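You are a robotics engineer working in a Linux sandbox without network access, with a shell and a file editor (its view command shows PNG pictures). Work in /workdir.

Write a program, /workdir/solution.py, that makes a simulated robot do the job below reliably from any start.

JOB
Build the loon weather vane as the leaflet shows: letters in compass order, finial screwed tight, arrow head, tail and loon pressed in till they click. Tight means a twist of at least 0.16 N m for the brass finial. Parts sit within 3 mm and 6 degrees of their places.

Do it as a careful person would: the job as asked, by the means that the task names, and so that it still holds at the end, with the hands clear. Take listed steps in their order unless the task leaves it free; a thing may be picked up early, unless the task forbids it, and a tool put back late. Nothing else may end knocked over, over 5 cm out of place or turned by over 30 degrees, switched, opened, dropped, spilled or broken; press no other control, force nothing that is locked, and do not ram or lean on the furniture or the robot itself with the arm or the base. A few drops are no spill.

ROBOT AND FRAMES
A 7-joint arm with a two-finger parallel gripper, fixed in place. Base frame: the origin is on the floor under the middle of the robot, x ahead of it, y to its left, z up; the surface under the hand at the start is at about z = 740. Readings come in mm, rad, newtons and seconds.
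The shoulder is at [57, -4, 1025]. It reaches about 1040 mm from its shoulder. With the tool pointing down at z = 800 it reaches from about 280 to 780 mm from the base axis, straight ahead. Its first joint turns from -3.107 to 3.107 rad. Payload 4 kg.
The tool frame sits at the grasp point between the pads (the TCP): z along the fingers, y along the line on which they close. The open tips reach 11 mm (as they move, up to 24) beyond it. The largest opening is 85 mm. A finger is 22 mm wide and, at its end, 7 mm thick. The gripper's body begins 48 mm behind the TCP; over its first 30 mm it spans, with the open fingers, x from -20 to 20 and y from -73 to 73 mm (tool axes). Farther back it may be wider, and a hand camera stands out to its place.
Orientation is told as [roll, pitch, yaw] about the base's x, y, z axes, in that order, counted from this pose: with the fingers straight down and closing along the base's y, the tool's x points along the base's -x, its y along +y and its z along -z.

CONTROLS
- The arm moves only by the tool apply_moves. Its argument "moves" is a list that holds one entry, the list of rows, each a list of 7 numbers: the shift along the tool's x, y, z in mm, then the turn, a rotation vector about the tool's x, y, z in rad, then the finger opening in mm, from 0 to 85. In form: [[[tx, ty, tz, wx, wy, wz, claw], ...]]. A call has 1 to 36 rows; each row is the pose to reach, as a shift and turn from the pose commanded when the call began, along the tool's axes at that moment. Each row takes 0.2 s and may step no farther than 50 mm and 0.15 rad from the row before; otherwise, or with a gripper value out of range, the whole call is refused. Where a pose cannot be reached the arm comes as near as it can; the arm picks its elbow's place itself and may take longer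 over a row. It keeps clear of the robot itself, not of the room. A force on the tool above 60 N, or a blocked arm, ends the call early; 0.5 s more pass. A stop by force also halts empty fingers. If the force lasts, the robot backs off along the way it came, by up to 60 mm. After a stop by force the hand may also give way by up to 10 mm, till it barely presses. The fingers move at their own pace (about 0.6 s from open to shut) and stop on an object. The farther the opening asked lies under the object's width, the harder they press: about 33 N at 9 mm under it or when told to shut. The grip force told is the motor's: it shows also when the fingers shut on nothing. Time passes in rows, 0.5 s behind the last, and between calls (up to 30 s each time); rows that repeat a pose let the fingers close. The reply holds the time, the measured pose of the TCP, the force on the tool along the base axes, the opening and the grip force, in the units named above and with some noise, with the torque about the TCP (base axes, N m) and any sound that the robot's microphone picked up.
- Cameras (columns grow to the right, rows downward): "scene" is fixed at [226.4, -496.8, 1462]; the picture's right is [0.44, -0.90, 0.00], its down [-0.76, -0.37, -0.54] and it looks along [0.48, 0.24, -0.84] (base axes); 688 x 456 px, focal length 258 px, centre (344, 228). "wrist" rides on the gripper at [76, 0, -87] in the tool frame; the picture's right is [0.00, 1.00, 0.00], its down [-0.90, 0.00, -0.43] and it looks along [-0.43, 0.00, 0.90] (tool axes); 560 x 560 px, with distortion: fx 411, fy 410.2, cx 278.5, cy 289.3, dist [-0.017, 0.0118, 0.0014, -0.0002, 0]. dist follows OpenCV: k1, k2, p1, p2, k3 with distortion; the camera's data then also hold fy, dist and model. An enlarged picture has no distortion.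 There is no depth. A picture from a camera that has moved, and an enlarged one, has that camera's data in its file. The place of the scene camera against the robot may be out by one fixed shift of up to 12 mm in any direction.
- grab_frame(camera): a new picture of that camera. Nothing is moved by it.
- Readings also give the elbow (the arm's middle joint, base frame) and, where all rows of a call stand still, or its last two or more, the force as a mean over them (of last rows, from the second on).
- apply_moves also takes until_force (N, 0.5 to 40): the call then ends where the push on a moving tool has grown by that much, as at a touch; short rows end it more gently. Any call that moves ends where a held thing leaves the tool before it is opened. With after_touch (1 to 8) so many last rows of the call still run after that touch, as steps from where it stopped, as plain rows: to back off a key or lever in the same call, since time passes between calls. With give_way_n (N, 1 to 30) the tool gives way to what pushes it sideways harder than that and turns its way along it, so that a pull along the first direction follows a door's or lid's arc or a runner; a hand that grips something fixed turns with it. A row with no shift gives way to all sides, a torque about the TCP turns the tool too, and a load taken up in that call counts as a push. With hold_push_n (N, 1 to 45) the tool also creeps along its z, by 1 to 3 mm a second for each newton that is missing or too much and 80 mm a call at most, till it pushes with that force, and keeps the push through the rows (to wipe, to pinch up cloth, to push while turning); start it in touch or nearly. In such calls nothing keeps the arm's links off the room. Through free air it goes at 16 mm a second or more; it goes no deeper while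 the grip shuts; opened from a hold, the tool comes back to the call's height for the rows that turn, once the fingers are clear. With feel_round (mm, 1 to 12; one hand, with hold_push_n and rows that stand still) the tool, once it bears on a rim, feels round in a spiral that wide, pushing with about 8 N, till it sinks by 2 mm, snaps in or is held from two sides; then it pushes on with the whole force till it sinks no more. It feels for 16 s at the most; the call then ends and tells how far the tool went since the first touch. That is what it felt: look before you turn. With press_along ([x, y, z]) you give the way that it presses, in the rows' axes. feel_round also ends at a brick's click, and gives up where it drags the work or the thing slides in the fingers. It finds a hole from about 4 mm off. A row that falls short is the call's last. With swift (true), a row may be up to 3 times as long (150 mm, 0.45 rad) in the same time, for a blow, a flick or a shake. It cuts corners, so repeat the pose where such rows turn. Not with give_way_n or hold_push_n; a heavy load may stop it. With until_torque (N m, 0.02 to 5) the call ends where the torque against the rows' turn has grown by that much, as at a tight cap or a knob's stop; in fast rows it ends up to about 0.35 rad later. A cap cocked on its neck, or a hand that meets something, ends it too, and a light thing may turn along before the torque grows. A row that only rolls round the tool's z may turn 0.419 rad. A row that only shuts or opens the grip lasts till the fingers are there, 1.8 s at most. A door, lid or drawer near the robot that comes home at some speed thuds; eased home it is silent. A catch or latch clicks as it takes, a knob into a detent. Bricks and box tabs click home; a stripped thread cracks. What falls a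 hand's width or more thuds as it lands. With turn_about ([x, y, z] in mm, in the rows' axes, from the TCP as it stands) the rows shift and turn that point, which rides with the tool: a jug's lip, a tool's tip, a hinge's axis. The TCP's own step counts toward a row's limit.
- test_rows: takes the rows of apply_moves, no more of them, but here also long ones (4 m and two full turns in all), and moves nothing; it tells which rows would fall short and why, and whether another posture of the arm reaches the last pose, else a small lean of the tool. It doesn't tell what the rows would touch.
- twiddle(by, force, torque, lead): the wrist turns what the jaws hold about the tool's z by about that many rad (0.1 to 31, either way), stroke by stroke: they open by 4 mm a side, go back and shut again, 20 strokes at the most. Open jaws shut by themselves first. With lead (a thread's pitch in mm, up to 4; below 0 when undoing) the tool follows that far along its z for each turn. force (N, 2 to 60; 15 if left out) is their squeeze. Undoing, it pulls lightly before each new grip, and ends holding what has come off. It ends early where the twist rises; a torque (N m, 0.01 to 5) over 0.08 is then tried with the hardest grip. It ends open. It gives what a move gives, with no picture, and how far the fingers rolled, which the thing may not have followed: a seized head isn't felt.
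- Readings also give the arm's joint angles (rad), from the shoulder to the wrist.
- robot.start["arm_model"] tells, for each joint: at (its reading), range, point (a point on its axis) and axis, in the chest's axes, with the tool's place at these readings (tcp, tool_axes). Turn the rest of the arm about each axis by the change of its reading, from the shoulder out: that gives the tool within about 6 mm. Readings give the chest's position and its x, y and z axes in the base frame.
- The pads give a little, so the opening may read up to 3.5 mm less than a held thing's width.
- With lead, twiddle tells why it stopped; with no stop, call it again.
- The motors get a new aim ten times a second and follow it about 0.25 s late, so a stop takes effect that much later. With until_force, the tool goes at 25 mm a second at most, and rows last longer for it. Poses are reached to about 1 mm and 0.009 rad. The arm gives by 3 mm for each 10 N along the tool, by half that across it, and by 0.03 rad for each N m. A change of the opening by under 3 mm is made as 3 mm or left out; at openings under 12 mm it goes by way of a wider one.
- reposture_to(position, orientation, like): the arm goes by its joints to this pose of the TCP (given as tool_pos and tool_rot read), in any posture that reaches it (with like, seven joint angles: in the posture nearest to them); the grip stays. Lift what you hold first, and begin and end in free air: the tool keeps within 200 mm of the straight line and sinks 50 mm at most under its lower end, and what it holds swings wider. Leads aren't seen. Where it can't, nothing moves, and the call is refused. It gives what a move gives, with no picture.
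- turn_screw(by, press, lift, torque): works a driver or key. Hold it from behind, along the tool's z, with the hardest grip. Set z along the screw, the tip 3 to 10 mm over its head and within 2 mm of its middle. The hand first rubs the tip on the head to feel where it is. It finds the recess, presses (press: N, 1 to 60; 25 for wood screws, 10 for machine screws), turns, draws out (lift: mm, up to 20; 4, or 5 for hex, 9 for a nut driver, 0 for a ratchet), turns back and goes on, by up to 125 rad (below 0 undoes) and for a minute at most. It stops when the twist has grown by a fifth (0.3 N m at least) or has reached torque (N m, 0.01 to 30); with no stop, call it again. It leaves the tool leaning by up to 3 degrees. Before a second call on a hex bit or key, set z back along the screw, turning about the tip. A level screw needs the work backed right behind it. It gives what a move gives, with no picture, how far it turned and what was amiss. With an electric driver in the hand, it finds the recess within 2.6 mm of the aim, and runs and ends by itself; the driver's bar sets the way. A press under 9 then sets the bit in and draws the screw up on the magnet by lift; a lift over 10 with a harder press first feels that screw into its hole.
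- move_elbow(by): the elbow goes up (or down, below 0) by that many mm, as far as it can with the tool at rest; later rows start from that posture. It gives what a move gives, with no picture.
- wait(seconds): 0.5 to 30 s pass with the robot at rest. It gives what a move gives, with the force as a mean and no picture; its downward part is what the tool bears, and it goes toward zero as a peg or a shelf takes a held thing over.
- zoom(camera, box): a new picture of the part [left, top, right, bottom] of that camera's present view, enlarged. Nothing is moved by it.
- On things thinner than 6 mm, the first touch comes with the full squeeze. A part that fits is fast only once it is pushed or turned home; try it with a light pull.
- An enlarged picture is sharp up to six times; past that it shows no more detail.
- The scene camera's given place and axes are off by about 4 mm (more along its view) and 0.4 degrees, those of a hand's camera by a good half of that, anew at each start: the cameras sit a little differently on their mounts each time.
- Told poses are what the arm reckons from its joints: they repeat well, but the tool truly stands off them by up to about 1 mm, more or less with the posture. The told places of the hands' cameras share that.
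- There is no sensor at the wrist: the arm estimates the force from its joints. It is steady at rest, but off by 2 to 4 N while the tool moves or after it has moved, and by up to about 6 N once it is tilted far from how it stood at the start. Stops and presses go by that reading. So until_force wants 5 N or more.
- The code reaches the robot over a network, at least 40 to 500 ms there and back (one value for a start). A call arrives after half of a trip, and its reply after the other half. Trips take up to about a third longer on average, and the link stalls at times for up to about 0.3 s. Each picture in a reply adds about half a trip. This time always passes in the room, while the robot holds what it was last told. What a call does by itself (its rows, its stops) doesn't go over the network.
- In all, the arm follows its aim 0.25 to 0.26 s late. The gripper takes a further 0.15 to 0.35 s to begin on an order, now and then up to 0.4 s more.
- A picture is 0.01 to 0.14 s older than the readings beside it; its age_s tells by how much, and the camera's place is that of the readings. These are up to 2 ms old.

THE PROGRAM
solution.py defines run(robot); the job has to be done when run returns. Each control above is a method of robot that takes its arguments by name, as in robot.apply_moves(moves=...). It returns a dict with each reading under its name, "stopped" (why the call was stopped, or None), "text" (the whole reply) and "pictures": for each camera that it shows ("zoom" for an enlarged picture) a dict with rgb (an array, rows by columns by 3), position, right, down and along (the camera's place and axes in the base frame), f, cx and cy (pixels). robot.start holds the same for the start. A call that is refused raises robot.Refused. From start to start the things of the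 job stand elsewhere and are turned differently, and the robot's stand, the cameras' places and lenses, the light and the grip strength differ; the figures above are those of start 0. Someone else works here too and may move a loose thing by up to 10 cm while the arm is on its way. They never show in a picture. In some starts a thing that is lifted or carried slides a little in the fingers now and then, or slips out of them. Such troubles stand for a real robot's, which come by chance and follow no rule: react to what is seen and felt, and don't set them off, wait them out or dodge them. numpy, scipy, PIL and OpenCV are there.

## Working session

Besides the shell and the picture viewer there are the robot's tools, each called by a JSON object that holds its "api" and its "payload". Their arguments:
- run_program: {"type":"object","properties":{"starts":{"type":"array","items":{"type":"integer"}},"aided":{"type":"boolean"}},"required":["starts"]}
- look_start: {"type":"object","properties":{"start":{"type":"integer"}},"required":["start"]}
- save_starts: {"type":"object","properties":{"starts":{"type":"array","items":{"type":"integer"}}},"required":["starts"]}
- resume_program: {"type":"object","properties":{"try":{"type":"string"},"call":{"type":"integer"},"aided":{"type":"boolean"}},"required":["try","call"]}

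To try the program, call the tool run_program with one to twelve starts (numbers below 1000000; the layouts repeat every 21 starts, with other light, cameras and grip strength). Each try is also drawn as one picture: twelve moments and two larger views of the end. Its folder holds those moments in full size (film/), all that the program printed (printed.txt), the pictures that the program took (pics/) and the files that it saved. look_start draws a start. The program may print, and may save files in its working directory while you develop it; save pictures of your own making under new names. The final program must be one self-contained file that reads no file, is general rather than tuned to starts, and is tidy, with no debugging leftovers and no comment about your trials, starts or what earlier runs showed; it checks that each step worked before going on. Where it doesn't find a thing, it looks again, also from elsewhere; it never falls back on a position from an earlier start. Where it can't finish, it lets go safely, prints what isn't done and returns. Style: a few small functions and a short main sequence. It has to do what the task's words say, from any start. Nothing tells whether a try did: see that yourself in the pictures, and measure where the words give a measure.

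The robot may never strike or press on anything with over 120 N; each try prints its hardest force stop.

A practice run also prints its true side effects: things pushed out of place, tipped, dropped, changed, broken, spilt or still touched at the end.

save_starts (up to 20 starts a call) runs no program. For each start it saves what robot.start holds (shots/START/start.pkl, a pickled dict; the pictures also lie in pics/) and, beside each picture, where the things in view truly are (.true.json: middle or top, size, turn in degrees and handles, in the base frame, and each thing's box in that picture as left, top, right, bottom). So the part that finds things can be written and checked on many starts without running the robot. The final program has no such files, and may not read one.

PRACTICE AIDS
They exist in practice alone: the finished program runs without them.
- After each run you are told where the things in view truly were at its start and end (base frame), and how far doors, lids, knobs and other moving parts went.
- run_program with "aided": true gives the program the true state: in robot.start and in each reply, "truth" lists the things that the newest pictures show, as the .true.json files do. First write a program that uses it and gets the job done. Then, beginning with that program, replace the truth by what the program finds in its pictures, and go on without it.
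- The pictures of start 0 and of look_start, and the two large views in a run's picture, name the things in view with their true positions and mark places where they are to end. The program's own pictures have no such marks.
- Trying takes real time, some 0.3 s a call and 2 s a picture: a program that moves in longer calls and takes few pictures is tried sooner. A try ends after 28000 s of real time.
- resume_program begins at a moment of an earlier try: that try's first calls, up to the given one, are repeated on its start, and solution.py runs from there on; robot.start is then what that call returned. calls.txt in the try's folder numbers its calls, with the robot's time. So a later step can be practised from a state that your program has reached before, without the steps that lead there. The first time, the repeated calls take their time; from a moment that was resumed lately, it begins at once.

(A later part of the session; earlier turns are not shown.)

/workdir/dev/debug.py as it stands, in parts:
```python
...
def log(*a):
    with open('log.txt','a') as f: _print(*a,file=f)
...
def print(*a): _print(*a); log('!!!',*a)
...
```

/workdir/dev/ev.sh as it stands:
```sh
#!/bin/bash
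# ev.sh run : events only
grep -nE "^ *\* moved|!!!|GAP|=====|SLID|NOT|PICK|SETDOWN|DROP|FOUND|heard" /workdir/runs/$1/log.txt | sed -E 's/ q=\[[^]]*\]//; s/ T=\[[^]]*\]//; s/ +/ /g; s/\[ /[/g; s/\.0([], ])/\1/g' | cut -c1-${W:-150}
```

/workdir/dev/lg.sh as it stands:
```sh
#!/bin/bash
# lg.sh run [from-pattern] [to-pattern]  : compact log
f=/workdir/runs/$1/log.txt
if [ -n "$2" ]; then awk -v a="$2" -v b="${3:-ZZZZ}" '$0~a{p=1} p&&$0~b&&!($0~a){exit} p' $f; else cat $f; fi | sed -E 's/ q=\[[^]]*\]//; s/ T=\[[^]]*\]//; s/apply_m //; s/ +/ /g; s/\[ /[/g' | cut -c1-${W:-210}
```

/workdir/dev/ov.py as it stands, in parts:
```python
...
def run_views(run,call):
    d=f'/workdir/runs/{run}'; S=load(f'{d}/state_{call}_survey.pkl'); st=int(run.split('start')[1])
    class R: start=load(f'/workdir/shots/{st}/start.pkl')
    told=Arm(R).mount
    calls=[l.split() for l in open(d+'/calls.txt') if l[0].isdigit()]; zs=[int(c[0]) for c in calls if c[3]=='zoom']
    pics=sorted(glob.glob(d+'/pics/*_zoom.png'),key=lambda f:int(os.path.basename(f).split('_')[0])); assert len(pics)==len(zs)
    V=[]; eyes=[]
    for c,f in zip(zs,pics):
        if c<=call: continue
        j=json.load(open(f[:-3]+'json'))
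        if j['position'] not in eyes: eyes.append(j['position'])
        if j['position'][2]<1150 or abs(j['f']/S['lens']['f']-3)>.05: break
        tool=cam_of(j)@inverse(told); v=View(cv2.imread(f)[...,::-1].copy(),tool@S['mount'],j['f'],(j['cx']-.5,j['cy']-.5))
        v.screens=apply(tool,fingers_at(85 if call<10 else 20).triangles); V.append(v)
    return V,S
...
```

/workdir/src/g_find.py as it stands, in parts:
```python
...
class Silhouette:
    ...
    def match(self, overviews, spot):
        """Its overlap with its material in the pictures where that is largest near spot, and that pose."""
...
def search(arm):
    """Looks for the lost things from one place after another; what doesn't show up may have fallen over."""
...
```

```bash
cd /workdir && W=170 dev/ev.sh 031_start0 | sed -n '/DROP tail/,$p' | head -40; grep -E "fit[0-9]+ tail" runs/031_start0/log.txt | tail -14 | sed -E 's/ +/ /g; s/\[ /[/g' | cut -c1-150;  W=170 dev/ev.sh 031_start2 | sed -n '/DROP head/,$p' | head -40
```

```text
867:DROP tail 0 20 [492.6 -394.7 831.3]
871: * moved tail [495, -372, 779] -99 26 -> [493, -371, 779] -87 26
872:!!! Setback: the tail slipped out of the fingers (practice)
873:===== stock cpu=504
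875: * moved tail [493, -371, 779] -87 26 -> [504, -381, 1108] -88 29
876:#685 t=1560 apply_m n=2 p=[501.9 -402.5 1160.6] F=[0. -2. -0.3] g=84.8/0 {'heard': 'thud, thud'}
877: * moved cross [612, -186, 841] -98 0 -> [612, -186, 841] -100 0
878: * moved N [709, -200, 866] -8 0 -> [709, -203, 866] -10 0
879: * moved E [599, -283, 866] -98 0 -> [596, -282, 866] -100 0
880: * moved S [515, -173, 866] -8 0 -> [516, -169, 866] -10 0
881: * moved W [626, -90, 867] -98 0 -> [629, -90, 867] -100 0
882: * moved tail [504, -381, 1108] -88 29 -> [538, -175, 755] -96 86
885:===== find_lost ['tail'] fallen {'N', 'W', 'cross', 'sleeve', 'small ball', 'finial', 'tail'} cpu=509
931: FOUND {'tail': [536.3, -175.4, 757.1]} left []
935:===== tail cpu=539
939:PICK tail cost=12.00 at=[-47.51 -17.02 -10.29] w=63 lean=-26
948: * moved tail [538, -175, 755] -96 86 -> [543, -173, 757] -78 80
950: * moved tail [543, -173, 757] -78 80 -> [543, -173, 755] -77 88
952:!!! Setback: missed the tail
953:===== stock cpu=555
958:===== find_lost ['tail'] fallen {'N', 'W', 'cross', 'sleeve', 'small ball', 'finial', 'tail'} cpu=559
1000: FOUND {} left ['tail']
1003:===== find_lost ['tail'] fallen {'N', 'W', 'cross', 'sleeve', 'small ball', 'finial', 'tail'} cpu=579
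1037: FOUND {} left ['tail']
1040:===== find_lost ['tail'] fallen {'N', 'W', 'cross', 'sleeve', 'small ball', 'finial', 'tail'} cpu=602
1042: FOUND {} left ['tail']
1047:===== find_lost ['tail'] fallen {'N', 'W', 'cross', 'sleeve', 'small ball', 'finial', 'tail'} cpu=614
1049: FOUND {} left ['tail']
1052:===== find_lost ['tail'] fallen {'N', 'W', 'cross', 'sleeve', 'small ball', 'finial', 'tail'} cpu=626
1094: FOUND {'tail': [543.3, -172.9, 755.1]} left []
1098:===== tail cpu=655
1102:!!! Setback: the tail lies where no grasp leads on
1103:===== stock cpu=692
1108:===== tail cpu=699
1112:!!! Setback: the tail lies where no grasp leads on
1113:===== stock cpu=737
1118:===== tail cpu=745
1122:!!! Setback: the tail lies where no grasp leads on
1123:===== stock cpu=783
1128:===== tail cpu=789
 fit385 tail q=0.18 d=[-2.03 0.28 0. ] w=[-0. 0. 0.] at=[549.57 -161.36 761.84] yaw=87.8 true=[543.0, -173.0, 755.0] -77.0 88
 fit386 tail q=0.20 d=[0.44 -0.02 -0. ] w=[0. 0. 0.] at=[552.04 -161.66 761.84] yaw=87.8 true=[543.0, -173.0, 755.0] -77.0 88
 fit387 tail q=0.74 d=[-3.12 4.82 4.05] w=[0.35 -1.76 -0.47] at=[543.25 -172.92 755.05] yaw=-76.8 true=[543.0, -173.0, 755.0] -77.0 88
 fit388 tail q=0.77 d=[0.04 0.01 0. ] w=[-0. -0. 0.] at=[543.3 -172.9 755.05] yaw=-76.8 true=[543.0, -173.0, 755.0] -77.0 88
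 fit389 tail q=0.76 d=[0.07 0.04 0. ] w=[0. 0. -0.] at=[543.33 -172.88 755.05] yaw=-76.8 true=[543.0, -173.0, 755.0] -77.0 88
 fit390 tail q=0.23 d=[0.09 -4.66 0.52] w=[13.88 14.26 -0.41] at=[552.23 -172.91 771.1 ] yaw=-75.8 true=[543.0, -173.0, 755.0] -77.0 88
 fit391 tail q=0.25 d=[0.46 0.06 -0. ] w=[-0. -0. 0.] at=[552.69 -172.85 771.1 ] yaw=-75.8 true=[543.0, -173.0, 755.0] -77.0 88
 fit392 tail q=0.23 d=[0.87 -2.76 -0. ] w=[-0. 0. 0.] at=[553.11 -175.67 771.1 ] yaw=-75.8 true=[543.0, -173.0, 755.0] -77.0 88
 fit393 tail q=0.26 d=[-4.37 0.03 -0.59] w=[8.66 -0.79 -5.84] at=[546.21 -172.52 750.41] yaw=-71.6 true=[543.0, -173.0, 755.0] -77.0 88
 fit394 tail q=0.35 d=[-1.31 2.61 0. ] w=[-0. 0. -0.] at=[544.9 -169.91 750.41] yaw=-71.6 true=[543.0, -173.0, 755.0] -77.0 88
 fit395 tail q=0.26 d=[0.04 0.17 0. ] w=[0. -0. -0.] at=[546.25 -172.35 750.41] yaw=-71.6 true=[543.0, -173.0, 755.0] -77.0 88
 fit396 tail q=0.21 d=[0.09 -0.02 -8.81] w=[4.68 5.31 0.39] at=[552.68 -164.91 759.02] yaw=-95.7 true=[543.0, -173.0, 755.0] -77.0 88
 fit397 tail q=0.21 d=[0.24 -0.86 -0. ] w=[0. 0. -0.] at=[552.92 -165.78 759.02] yaw=-95.7 true=[543.0, -173.0, 755.0] -77.0 88
 fit398 tail q=0.25 d=[-0.25 0.82 -0. ] w=[0. -0. 0.] at=[552.43 -164.09 759.02] yaw=-95.7 true=[543.0, -173.0, 755.0] -77.0 88
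1016:DROP head 3 23 [468.1 -69.6 920.2]
1019: * moved head [522, -115, 745] 130 91 -> [522, -115, 745] 130 88
1021:!!! Setback: the head slipped out of the fingers (practice)
1022:===== stock cpu=592
1027:===== find_lost ['head'] fallen {'cross', 'head', 'sleeve', 'large ball', 'ring', 'E', 'finial', 'N'} cpu=597
1075: FOUND {'head': [521.8, -115.4, 744.9]} left []
1079:===== head cpu=625
1083:PICK head cost=5.61 at=[7.27 -18.87 -7.43] w=43 lean=-15
1092: * moved head [522, -115, 745] 130 88 -> [524, -112, 745] 138 90
1094: * moved head [524, -112, 745] 138 90 -> [524, -111, 745] 138 88
1096:!!! Setback: missed the head
1097:===== stock cpu=639
1102:===== find_lost ['head'] fallen {'cross', 'head', 'sleeve', 'large ball', 'ring', 'E', 'finial', 'N'} cpu=644
1148: FOUND {'head': [524.2, -112, 744.9]} left []
1152:===== head cpu=673
1156:PICK head cost=5.62 at=[14.57 -19.27 -9. ] w=40 lean=-30
1169:SETDOWN head [563.35 -291.54 744.9 ] False
1176: GAP -0.0
1179:PICK head cost=6.72 at=[24.83 -13.59 8.82] w=65 lean=-29
1190: SLID d=[1.46 0.05 -0.78] w=[-0.01 -2.33 0.01] belief=[-2.39 -2.02 20.32]
1211: * moved ring [491, 305, 960] 159 0 -> [491, 305, 960] 158 2
1215: SLID d=[-0.26 -0.01 -0.43] w=[-0.03 0.39 0.04] belief=[-2.58 -2.02 19.91]
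1217: * moved shaft [491, 305, 942] -172 1 -> [492, 305, 942] -171 3
1221: NOT SEEN
1224: NOT SEEN
1225: GAP -4.2
1241: * moved shaft [492, 305, 942] -171 3 -> [492, 305, 941] -171 0
1242: * moved ring [491, 305, 960] 158 2 -> [492, 305, 960] 159 0
1249: NOT SEEN
1252: NOT SEEN
1255: NOT SEEN
1258: NOT SEEN
1259:!!! Setback: can't see how the head lies in the fingers
1260:===== stock cpu=706
1266:===== head cpu=713
1271: NOT SEEN
1274: NOT SEEN
1277: NOT SEEN
1280: NOT SEEN
1281:!!! Setback: can't see how the head lies in the fingers
```

```bash
cd /workdir && W=200 dev/lg.sh 031_start7 "DROP large" | grep -v match | head -50
```

```text
DROP large ball 3 11 [652.3 447.2 895.5]
#83 t=212 n=2 p=[652.3 447.2 895.3] F=[-1. 0.6 1.8] g=67.2/0.1 {'heard': 'thud'}
#84 t=214 wait n=0 {'seconds': 1.0} p=[652.3 447.2 895.3] F=[-1.1 0.8 1.7] g=67.2/0.1 
#85 t=216 n=2 p=[652.2 447.2 895.3] F=[-1. 0.7 1.6] g=0.0/34.1 
!!! Setback: the large ball slipped out of the fingers (practice)
===== stock cpu=186
#86 t=219 n=12 p=[622.5 437.5 1159.9] F=[-0.7 -1.5 3.1] g=0.0/33.6 
#87 t=221 n=2 p=[622.6 437.5 1159.6] F=[-0.7 -1.5 3.2] g=84.7/0.0 
#88 t=227 n=8 p=[599.8 252.2 1142.7] F=[0.5 -1. 2.6] g=84.7/0.0 
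#98 t=233 n=7 p=[695.8 142.9 1142.3] F=[-0.3 0.9 2.2] g=84.7/0.0 
===== find_lost ['large ball'] fallen {'large ball'} cpu=190
#108 t=248 n=23 p=[591.8 460.6 887.4] F=[0. 0.6 0.9] g=84.7/0.0 
#110 t=257 n=36 p=[679.2 348.2 941.6] F=[-1.8 -0.4 0.7] g=84.7/0.1 
#111 t=260 n=8 p=[690.1 339.2 890.2] F=[0.2 0.6 0.4] g=84.7/0.0 
#112 t=262 move_el n=0 {'by': 200} p=[691. 339.6 890.2] F=[1.5 -0.3 0.8] g=84.7/0.0 {'out of reach, approached as far as the arm can': 'row 1'}
#113 t=264 wait n=0 {'seconds': 0.5} p=[690.8 339.7 889.8] F=[1.4 -0.3 0.8] g=84.7/0.1 
 fit046 large ball q=0.61 d=[0.27 -0.26 -0. ] w=[0. 0. 1.64] at=[713.93 459.25 765.5 ] yaw=2.1 true=[651.0, 455.0, 890.0] -155.0 0
 fit047 large ball q=0.85 d=[-0.08 -0.06 -0. ] w=[0. 0. -0.] at=[713.85 459.19 765.5 ] yaw=2.1 true=[651.0, 455.0, 890.0] -155.0 0
 fit048 large ball q=0.81 d=[0.15 0.82 0. ] w=[-0. 0. 0.] at=[714.08 460.07 765.5 ] yaw=2.1 true=[651.0, 455.0, 890.0] -155.0 0
 fit049 large ball q=0.62 d=[-0.25 0.26 -0. ] w=[-0. -0. -2.12] at=[713.91 459.25 765.5 ] yaw=178.3 true=[651.0, 455.0, 890.0] -155.0 0
 fit050 large ball q=0.85 d=[-0.05 -0.05 -0. ] w=[0. 0. 0.] at=[713.86 459.2 765.5 ] yaw=178.3 true=[651.0, 455.0, 890.0] -155.0 0
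 fit051 large ball q=0.81 d=[0.17 0.83 -0. ] w=[-0. 0. 0.] at=[714.08 460.08 765.5 ] yaw=178.3 true=[651.0, 455.0, 890.0] -155.0 0
 fit052 large ball q=0.21 d=[-0.92 2.05 0. ] w=[0. 0. -6.83] at=[712.56 459.36 767. ] yaw=-74.4 true=[651.0, 455.0, 890.0] -155.0 0
 fit053 large ball q=0.26 d=[-0.73 -0.37 -0. ] w=[0. -0. -0.] at=[711.83 459. 767. ] yaw=-74.4 true=[651.0, 455.0, 890.0] -155.0 0
 fit054 large ball q=0.32 d=[0.8 -1.08 -0. ] w=[0. -0. -0.] at=[713.36 458.28 767. ] yaw=-74.4 true=[651.0, 455.0, 890.0] -155.0 0
 fit055 large ball q=0.21 d=[0.83 -2.15 0. ] w=[0. -0. -6.02] at=[712.69 459.32 767. ] yaw=106.4 true=[651.0, 455.0, 890.0] -155.0 0
 fit056 large ball q=0.27 d=[-1.05 -0.43 -0. ] w=[0. -0. 0.] at=[711.64 458.89 767. ] yaw=106.4 true=[651.0, 455.0, 890.0] -155.0 0
 fit057 large ball q=0.32 d=[0.63 -0.96 -0. ] w=[0. 0. -0.] at=[713.32 458.37 767. ] yaw=106.4 true=[651.0, 455.0, 890.0] -155.0 0
 FOUND {'large ball': [713.9, 459.3, 765.5]} left []
===== large ball cpu=271
PICK large ball cost=0.55 at=[-7.99 0. 30.11] w=53 lean=60
#115 t=296 n=2 p=[690.8 339.7 889.9] F=[-0.3 -0.6 -1.2] g=66.8/0.2 
#116 t=304 n=36 p=[675.3 396.6 808.2] F=[2.2 0.1 -1.2] g=66.8/0.0 
#117 t=308 move_el n=0 {'by': 200} p=[675.2 397. 807.8] F=[-1.6 -1.5 -2.3] g=66.8/0.0 {'out of reach, approached as far as the arm can': 'row 1'}
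#118 t=310 wait n=0 {'seconds': 0.5} p=[675.4 396.6 807.5] F=[-1.7 -1.4 -2.3] g=66.8/0.1 
 fit058 large ball q=0.84 d=[-0.09 -0.28 -0. ] w=[0. 0. -0.] at=[713.82 458.97 765.5 ] yaw=58.3 true=[651.0, 455.0, 890.0] -155.0 0
#120 t=312 n=4 p=[693.4 426.1 787.4] F=[2.4 -2.3 -0.9] g=66.8/0.0 
 fit059 large ball q=0.80 d=[-0.09 0.28 0. ] w=[0. 0. 0.] at=[713.72 459.25 765.5 ] yaw=58.3 true=[651.0, 455.0, 890.0] -155.0 0
#122 t=316 n=11 {'until_force': 10} p=[709.7 453. 770.3] F=[0.5 -2.5 -1.3] g=66.8/0.1 
#123 t=318 n=2 p=[709.6 453. 770.5] F=[0.1 -2.5 -1.3] g=53.2/43.4 
 fit060 large ball q=0.88 d=[0.08 -0. 0.01] w=[-0.13 -0.17 0.12] at=[713.56 459.45 765.5 ] yaw=58.1 true=[714.0, 460.0, 765.0] 9.0 180
#125 t=321 n=6 p=[709.4 452.8 805.6] F=[0.5 -0.2 -0.5] g=53.2/42.9 
 * in hand large ball [-0.56 0.13 10.2 ] tilt=180 yaw=9.0 belief=[-0.59 0. 8.98]
#126 t=325 n=15 p=[708.4 452.8 1159.5] F=[-0.8 0.1 -2.4] g=53.2/42.6 
!!! Setback: it found no way there; nothing moved
===== stock cpu=275
#127 t=327 n=5 p=[708.5 452.9 1160.4] F=[0.4 -1. -2.4] g=53.2/42.5 
!!! Setback: it found no way there; nothing moved
SETDOWN large ball [565.86 96.51 740. ] True
#128 t=329 n=4 p=[708.5 452.9 1160.4] F=[0.3 -0.8 -2.2] g=53.2/43.3 
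```

```bash
cd /workdir && grep -E "^#(98|108|110|111|112|116|117|123|126|127) " runs/031_start7/log.txt | sed -E 's/ F=.*q=/ q=/; s/ +/ /g' | cut -c1-140; grep -c reposture runs/02[5-9]*/calls.txt runs/03*/calls.txt | grep -v ":0"; grep -c move_elbow runs/02[5-9]*/calls.txt runs/03*/calls.txt | tr '\n' ' ' | sed 's/runs\///g; s/\/calls.txt//g'; grep -n reposture runs/031_start7/calls.txt | head -2 | cut -c1-300
```

```text
#98 t=233 apply_m n=7 p=[ 695.8 142.9 1142.3] q=[ 0.01 0.79 0.22 0.53 -0.77 1.74 1.36] 
#108 t=248 apply_m n=23 p=[591.8 460.6 887.4] q=[1.07 0.88 0.4 1.19 0.1 0.78 2.23] 
#110 t=257 apply_m n=36 p=[679.2 348.2 941.6] q=[ 0.65 0.96 0.81 0.94 -1.08 1.36 -1.31] 
#111 t=260 apply_m n=8 p=[690.1 339.2 890.2] q=[ 0.62 1.02 0.79 1.02 -1.2 1.3 -1.55] 
#112 t=262 move_el n=0 {'by': 200} p=[691. 339.6 890.2] q=[ 0.34 0.94 0.09 0.99 -0.61 1.04 -1.77] {'out of reach, approached as far as the a
#116 t=304 apply_m n=36 p=[675.3 396.6 808.2] q=[-0.18 1.31 -0.95 1.61 0.07 -0.21 1.09] 
#117 t=308 move_el n=0 {'by': 200} p=[675.2 397. 807.8] q=[ 0.32 1.03 -0.03 1.63 1. -0.7 -0.45] {'out of reach, approached as far as the arm
#123 t=318 apply_m n=2 p=[709.6 453. 770.5] q=[ 0.38 1.17 -0.06 1.4 0.99 -0.6 -0.51] 
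#126 t=325 apply_m n=15 p=[ 708.4 452.8 1159.5] q=[ 0.52 0.62 0.2 1.12 2.07 -0.73 -1.95] 
#127 t=327 apply_m n=5 p=[ 708.5 452.9 1160.4] q=[ 0.52 0.62 0.2 1.12 2.07 -0.73 -1.95] 
runs/025_start6/calls.txt:1
runs/025_start7/calls.txt:1
runs/027_start12/calls.txt:1
runs/030_start15/calls.txt:1
runs/031_start2/calls.txt:1
runs/031_start7/calls.txt:1
025_start0:14 025_start1:13 025_start2:9 025_start6:21 025_start7:8 025_start8:13 026_start1:7 027_start11:9 027_start12:11 027_start13:4 027_start14:7 027_start15:6 027_start9:15 028_start0:6 029_start0:10 030_start15:11 030_start16:10 030_start17:7 030_start18:6 030_start19:7 030_start4:11 031_start0:20 031_start11:24 031_start13:38 031_start2:24 031_start7:6 031_start8:12 16:16 27.6 s reposture_to
```

```bash
cd /workdir && python3 - <<'EOF'
import glob,re,numpy as np
for f in sorted(glob.glob('runs/*/log.txt')):
    if '029' in f or '031' in f: continue
    p0=None; cur=None
    L=open(f).read().split('\n')
    for i,l in enumerate(L):
        if l.startswith('PICK'): cur=l.split()[1]+re.search(r'w=(\d+)',l).group(1); p0=None
        m=re.match(r'#\d+ t=(\d+).* p=\[([^]]*)\]',l)
        if m:
            p=np.array(m.group(2).split(),float)
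            if cur and p0 is None and re.search(r'g=[\d.]+/[2-5]\d',l): p0=p
            if 'held thing left' in l and p0 is not None:
                fo=next((x for x in L[i:] if 'FOUND' in x and '[' in x.split('left')[0]),'')
                print(f.split('/')[1],cur,'dz',round(p[2]-p0[2]),'dxy',round(np.hypot(*(p-p0)[:2])),re.search(r'row \d+',l).group(0),re.search(r'n=\d+',l).group(0),p[:2],fo[8:50])
EOF
```

```text
022_start1 finial27 dz 159 dxy 0 row 5 n=22 [ 502.6 -281. ] 
022_start10 small37 dz 148 dxy 1 row 4 n=14 [ 516.1 -145. ] 
023_start1 tail10 dz 35 dxy 0 row 5 n=6 [ 475.4 -279.7] {'tail': [472.2, -281.4, 761.9]} left []
023_start10 cross10 dz 299 dxy 58 row 12 n=33 [799.1  15.8] {'cross': [856.3, 19.0, 750.0]} left []
024_start10 E34 dz 155 dxy 0 row 5 n=28 [577.  57.] {'E': [619.8, 140.4, 744.5]} left []
024_start10 shaft8 dz 124 dxy 0 row 4 n=23 [ 522.3 -441.1] {'shaft': [501.1, -459.6, 754.0]} left []
024_start5 S8 dz 35 dxy 0 row 5 n=6 [595.7 -19.7] {'S': [611.1, -0.6, 772.8]} left []
024_start5 sleeve20 dz 253 dxy 207 row 12 n=17 [ 615.8 -386.7] {'sleeve': [583.1, -464.8, 750.0]} left []
027_start15 W8 dz 150 dxy 232 row 10 n=15 [588.1 436.3] {'W': [609.7, 628.7, 744.5]} left []
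027_start15 W66 dz 214 dxy 531 row 36 n=36 [753.4 117.2] {'W': [635.9, 129.9, 744.5]} left []
027_start15 W46 dz 35 dxy 1 row 6 n=6 [601.7 138.2] {'W': [624.3, 130.4, 744.5]} left []
027_start15 W46 dz 138 dxy 0 row 4 n=36 [590.3 139.6] 
027_start9 cross10 dz 146 dxy 1 row 4 n=31 [847.8 -46. ] {'cross': [890.3, -76.6, 750.0]} left []
027_start9 finial27 dz 34 dxy 0 row 6 n=6 [617.2  82.8] {'finial': [625.0, 104.5, 753.7]} left []
030_start15 loon12 dz 36 dxy 0 row 4 n=6 [479.4  68.1] {'loon': [478.4, 66.0, 804.5]} left []
```

```bash
cd /workdir && sed -n '1083,1096p;1179,1226p' runs/031_start2/log.txt | sed -E 's/ q=\[[^]]*\]//; s/ T=\[[^]]*\]//; s/apply_m //; s/ +/ /g; s/\[ /[/g' | cut -c1-165 | grep -vE "^#.* n=([3-9]|[0-9][0-9]) p"
```

```text
PICK head cost=5.61 at=[7.27 -18.87 -7.43] w=43 lean=-15
#848 t=1915 n=2 p=[371.6 219.5 1189.8] F=[-2.6 -0.7 1.4] g=56.6/0.0 
 fit384 head q=0.61 d=[0.17 0.09 0. ] w=[-0. 0. -0.22] at=[522.02 -115.29 744.9 ] yaw=128.6 true=[522.0, -115.0, 745.0] 130.0 88
 fit385 head q=0.60 d=[0.5 0.52 0. ] w=[0. -0. -0.99] at=[522.52 -114.77 744.9 ] yaw=127.6 true=[522.0, -115.0, 745.0] 130.0 88
#854 t=1928 n=11 {'until_force': 10} p=[530.9 -127.1 763.9] F=[-2.7 -0.8 1.1] g=56.6/0.0 
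#855 t=1930 n=2 p=[531. -127.2 764.1] F=[-2.7 -0.7 1.4] g=32.3/26.9 
 * moved head [522.0, -115.0, 745.0] 130.0 88 -> [524.0, -112.0, 745.0] 138.0 90
#856 t=1931 n=2 p=[531. -127.1 764.1] F=[-2.9 -0.8 1.4] g=57.4/0.0 
 * moved head [524.0, -112.0, 745.0] 138.0 90 -> [524.0, -111.0, 745.0] 138.0 88
!!! Setback: missed the head
PICK head cost=6.72 at=[24.83 -13.59 8.82] w=65 lean=-29
#909 t=2047 n=2 p=[558.7 -275.1 803.6] F=[-1.4 -0.3 0.8] g=79.4/0.1 
 fit436 head q=0.69 d=[-0.68 -0.72 0. ] w=[-0. 0. 0.03] at=[551.82 -270.72 744.9 ] yaw=136.1 true=[552.0, -270.0, 745.0] 137.0 88
 fit437 head q=0.68 d=[0.28 0.16 0. ] w=[-0. 0. -0.27] at=[552.1 -270.55 744.9 ] yaw=135.9 true=[552.0, -270.0, 745.0] 137.0 88
#914 t=2058 n=10 {'until_force': 10} p=[538.8 -281.9 758.9] F=[-3.8 -1.2 1.5] g=79.4/0.1 
#916 t=2062 n=2 p=[539. -281.1 758.5] F=[-4.1 -0.7 1.5] g=68.4/26.9 
 fit438 head q=0.74 d=[0.05 0.05 -1.65] w=[0. -2.33 0.01] at=[551.89 -270.71 746.3 ] yaw=135.9 true=[552.0, -270.0, 745.0] 137.0 88
 fit439 head q=0.75 d=[0.05 0.05 -1.65] w=[-0. -2.16 0.01] at=[551.91 -270.7 746.32] yaw=135.9 true=[552.0, -270.0, 745.0] 137.0 88
 SLID d=[1.46 0.05 -0.78] w=[-0.01 -2.33 0.01] belief=[-2.39 -2.02 20.32]
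 * in hand head [-3.73 -1.55 22.41] tilt=88 yaw=137.0 belief=[-2.39 -2.02 20.32]
 fit440 head q=0.84 d=[0.05 -0.02 -0.17] w=[-0.01 0.89 0. ] at=[336.23 283.01 1005.5 ] yaw=-171.2 true=[336.0, 281.0, 1005.0] -170.0 1
 * in hand head [-2.96 -1.94 21.88] tilt=1 yaw=-170.0 belief=[-2.39 -2.02 20.32]
 fit441 head q=0.84 d=[0.04 -0.01 -0.18] w=[-0. 0.88 -0. ] at=[335.43 282.3 987.14] yaw=-171.3 true=[336.0, 281.0, 986.0] -170.0 1
 * in hand head [-3.46 -2.2 21.78] tilt=1 yaw=-170.0 belief=[-2.39 -2.02 20.32]
 * in hand head [-3.29 -2.4 21.92] tilt=1 yaw=-170.0 belief=[-2.39 -2.02 20.32]
 * in hand head [-2.99 -2.48 21.63] tilt=1 yaw=-170.0 belief=[-2.39 -2.02 20.32]
 fit442 shaft q=0.63 d=[-0.32 -0.07 0. ] w=[-0.17 0.11 0.12] at=[492.2 305.07 941.65] yaw=-171.4 true=[492.0, 305.0, 941.0] -172.0 0
 fit443 head q=0.84 d=[0.04 -0.02 -0.17] w=[-0. 0.88 -0. ] at=[335.01 282.3 987.04] yaw=-171.3 true=[335.0, 281.0, 986.0] -170.0 1
 * in hand head [-3.12 -2.66 21.53] tilt=1 yaw=-170.0 belief=[-2.39 -2.02 20.32]
#932 t=2092 n=19 {'until_force': 8} p=[332.3 293.1 965.2] F=[-2.6 -1.9 2.6] g=68.4/26.7 stopped in row 13: the force on the tool changed by as much as was asked; the
 * moved ring [491.0, 305.0, 960.0] 159.0 0 -> [491.0, 305.0, 960.0] 158.0 2
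#933 t=2094 wait n=0 {'seconds': 0.6} p=[332.3 293.2 965.2] F=[-2.7 -1.8 2.3] g=68.4/26.6 
 fit444 head q=0.69 d=[-0.03 -0.01 -0.5 ] w=[-0.04 0.39 0.02] at=[336.11 282.13 948.76] yaw=-171.2 true=[336.0, 280.0, 948.0] -170.0 1
 fit445 head q=0.68 d=[-0.07 -0.01 -0.52] w=[-0.04 0.9 0.01] at=[336.12 282.15 948.73] yaw=-171.1 true=[336.0, 280.0, 948.0] -170.0 1
 SLID d=[-0.26 -0.01 -0.43] w=[-0.03 0.39 0.04] belief=[-2.58 -2.02 19.91]
#935 t=2097 n=9 {'until_force': 14} p=[329.5 291.9 952.1] F=[-8.7 -2.9 6.4] g=65.7/25.5 
 * moved shaft [491.0, 305.0, 942.0] -172.0 1 -> [492.0, 305.0, 942.0] -171.0 3
 * in hand head [-7.87 -0.95 15.64] tilt=13 yaw=-171.0 belief=[-2.58 -2.02 19.91]
 fit446 head q=0.31 d=[0.01 -0.02 0.24] w=[-0.01 -30.31 0.01] at=[332.48 278.51 939.14] yaw=-178.7 true=[333.0, 278.0, 942.0] -171.0 13
 fit447 head q=0.32 d=[0.84 -0.01 -0.08] w=[0. -30.81 0. ] at=[332.28 279.31 939.52] yaw=-178.8 true=[333.0, 278.0, 942.0] -171.0 13
 NOT SEEN
 fit448 head q=0.32 d=[0. -0.01 0.28] w=[-0.01 -30.53 0.01] at=[332.49 278.51 939.13] yaw=-178.7 true=[333.0, 278.0, 942.0] -171.0 13
 fit449 head q=0.34 d=[-1.84 -0.01 1.46] w=[-0. -30.93 0. ] at=[333.02 276.7 938.04] yaw=-178.8 true=[333.0, 278.0, 942.0] -171.0 13
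 NOT SEEN
 GAP -4.2
#937 t=2102 n=13 {'until_force': 12} p=[329.5 292.5 951.1] F=[-7.7 -3.2 6.3] g=65.4/24.5 stopped in row 7: the force on the tool changed by as much as was asked; the
```

```bash
cd /workdir && echo 024_5; grep -E "^  match S" runs/024_start5/log.txt | sed -E 's/\.0//g; s/ //g' | cut -c1-110 | head -12; echo 031_11; grep -E "^  match S" runs/031_start11/log.txt | sed -E 's/\.0([],])/\1/g; s/ //g' | cut -c1-110 | sed -n 2,8p; echo 031_0; grep -E "^  match tail" runs/031_start0/log.txt | sed -E 's/\.0([],])/\1/g; s/ //g' | cut -c1-110 | tail -7; echo absent;  grep -E "^  match head" runs/031_start2/log.txt | sed -E 's/\.0([],])/\1/g; s/ //g' | cut -c1-110 | tail -7; grep -E "^  match large" runs/031_start2/log.txt | sed -E 's/\.0([],])/\1/g; s/ //g' | cut -c1-110 | tail -5; ls runs/024_start5 | grep state
```

```text
024_5
matchS[(0.39,[594,-21,780],-137),(0.35,[742,128,780],42),(0.35,[744,129,780],-137)]
matchS[(0.2,[614,-1,757],141),(0.18,[611,-4,757],-153),(0.18,[630,15,757],130)]
matchS[(0.26,[611,5,757],113),(0.21,[626,20,757],-138),(0.16,[613,6,757],87)]
matchS[(0.14,[623,7,780],-134),(0.14,[622,7,780],44),(0.13,[626,9,757],112)]
matchS[(08,[616,8,781],16),(08,[617,8,781],-163),(08,[612,7,771],18)]
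matchS[(0.19,[623,-4,757],170),(0.18,[611,-17,757],-21),(0.17,[612,-17,757],98)]
matchS[(0.22,[614,-1,757],118),(0.19,[630,15,757],-159),(0.18,[611,-4,757],-165)]
matchS[(0.26,[611,5,757],126),(0.2,[626,19,757],144),(0.18,[613,7,757],101)]
matchS[(0.15,[619,3,781],44),(0.15,[622,7,780],-134),(0.13,[633,16,757],123)]
matchS[(0.1,[604,6,771],-164),(08,[613,8,770],15),(06,[623,17,757],78)]
matchS[(0.21,[610,-18,757],-38),(0.19,[623,-3,757],118),(0.18,[623,-4,757],-60)]
matchS[(0.21,[614,-1,757],78),(0.18,[630,16,757],-170),(0.18,[630,15,757],154)]
031_11
matchS[(0.35,[529,392,780],88),(0.35,[529,393,780],-92),(0.29,[530,396,770],88)]
matchS[(0.37,[530,393,780],-92),(0.35,[530,394,780],88),(0.3,[530,397,770],-91)]
matchS[(0.38,[526,398,780],-89),(0.34,[526,398,780],91),(0.24,[539,387,770],89)]
matchS[(0.41,[526,392,781],-94),(0.34,[526,392,781],87),(0.28,[539,403,770],88)]
matchS[(0.39,[526,394,781],-93),(0.31,[526,394,780],87),(0.28,[538,395,771],89)]
matchS[(0.35,[529,391,780],-92),(0.35,[529,393,780],88),(0.31,[530,396,770],-91)]
matchS[(0.37,[530,394,781],-92),(0.37,[530,394,781],88),(0.3,[530,398,770],-91)]
031_0
matchtail[(0.5,[498,-393,776],-96),(0.26,[498,-393,776],79),(0.13,[473,-601,776],76)]
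matchtail[(0.32,[536,-172,745],-95),(0.22,[537,-172,745],-95),(0.16,[528,-176,762],-71)]
matchtail[(0.33,[547,-171,745],-76),(0.21,[548,-171,745],-73),(0.18,[523,-168,777],-103)]
matchtail[(0.31,[544,-176,745],-77),(0.27,[544,-176,745],-77),(0.18,[537,-174,745],104)]
matchtail[(0.07,[482,-517,778],-66),(0.07,[476,-523,765],-122),(0.07,[464,-525,765],56)]
matchtail[(0.11,[541,-167,745],-81),(0.09,[538,-174,762],-43),(0.08,[546,-168,745],-49)]
matchtail[(0.25,[547,-181,745],-77),(0.13,[549,-154,765],-81),(0.12,[551,-164,765],-84)]
absent
matchhead[]
matchhead[]
matchhead[(0.09,[465,-55,754],-92),(0.08,[462,-67,754],83),(0.08,[463,-61,754],82)]
matchhead[(0.04,[232,267,777],-43),(0.04,[232,259,754],137),(0.04,[232,267,777],138)]
matchhead[]
matchhead[]
matchhead[]
matchlargeball[]
matchlargeball[(0.31,[428,652,767],-129),(0.31,[428,652,767],51),(0.21,[429,653,765],-1)]
matchlargeball[(0.27,[429,651,767],-56),(0.27,[429,651,767],124),(0.21,[429,652,765],-1)]
matchlargeball[(0.31,[430,651,767],141),(0.31,[430,651,767],-39),(0.18,[428,649,766],-4)]
matchlargeball[(0.42,[428,652,767],108),(0.42,[428,652,767],-73),(0.35,[429,653,765],1)]
state_102_cross.pkl
state_127_W.pkl
state_152_S.pkl
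state_161_stock.pkl
state_283_stock.pkl
state_2_stock.pkl
state_401_stock.pkl
state_516_stock.pkl
state_541_S.pkl
state_562_stock.pkl
state_591_S.pkl
state_673_E.pkl
state_701_N.pkl
state_70_largeball.pkl
state_727_smallball.pkl
state_755_sleeve.pkl
state_765_stock.pkl
state_793_sleeve.pkl
state_821_shaft.pkl
state_847_ring.pkl
state_876_finial.pkl
state_925_head.pkl
state_953_tail.pkl
state_982_loon.pkl
```

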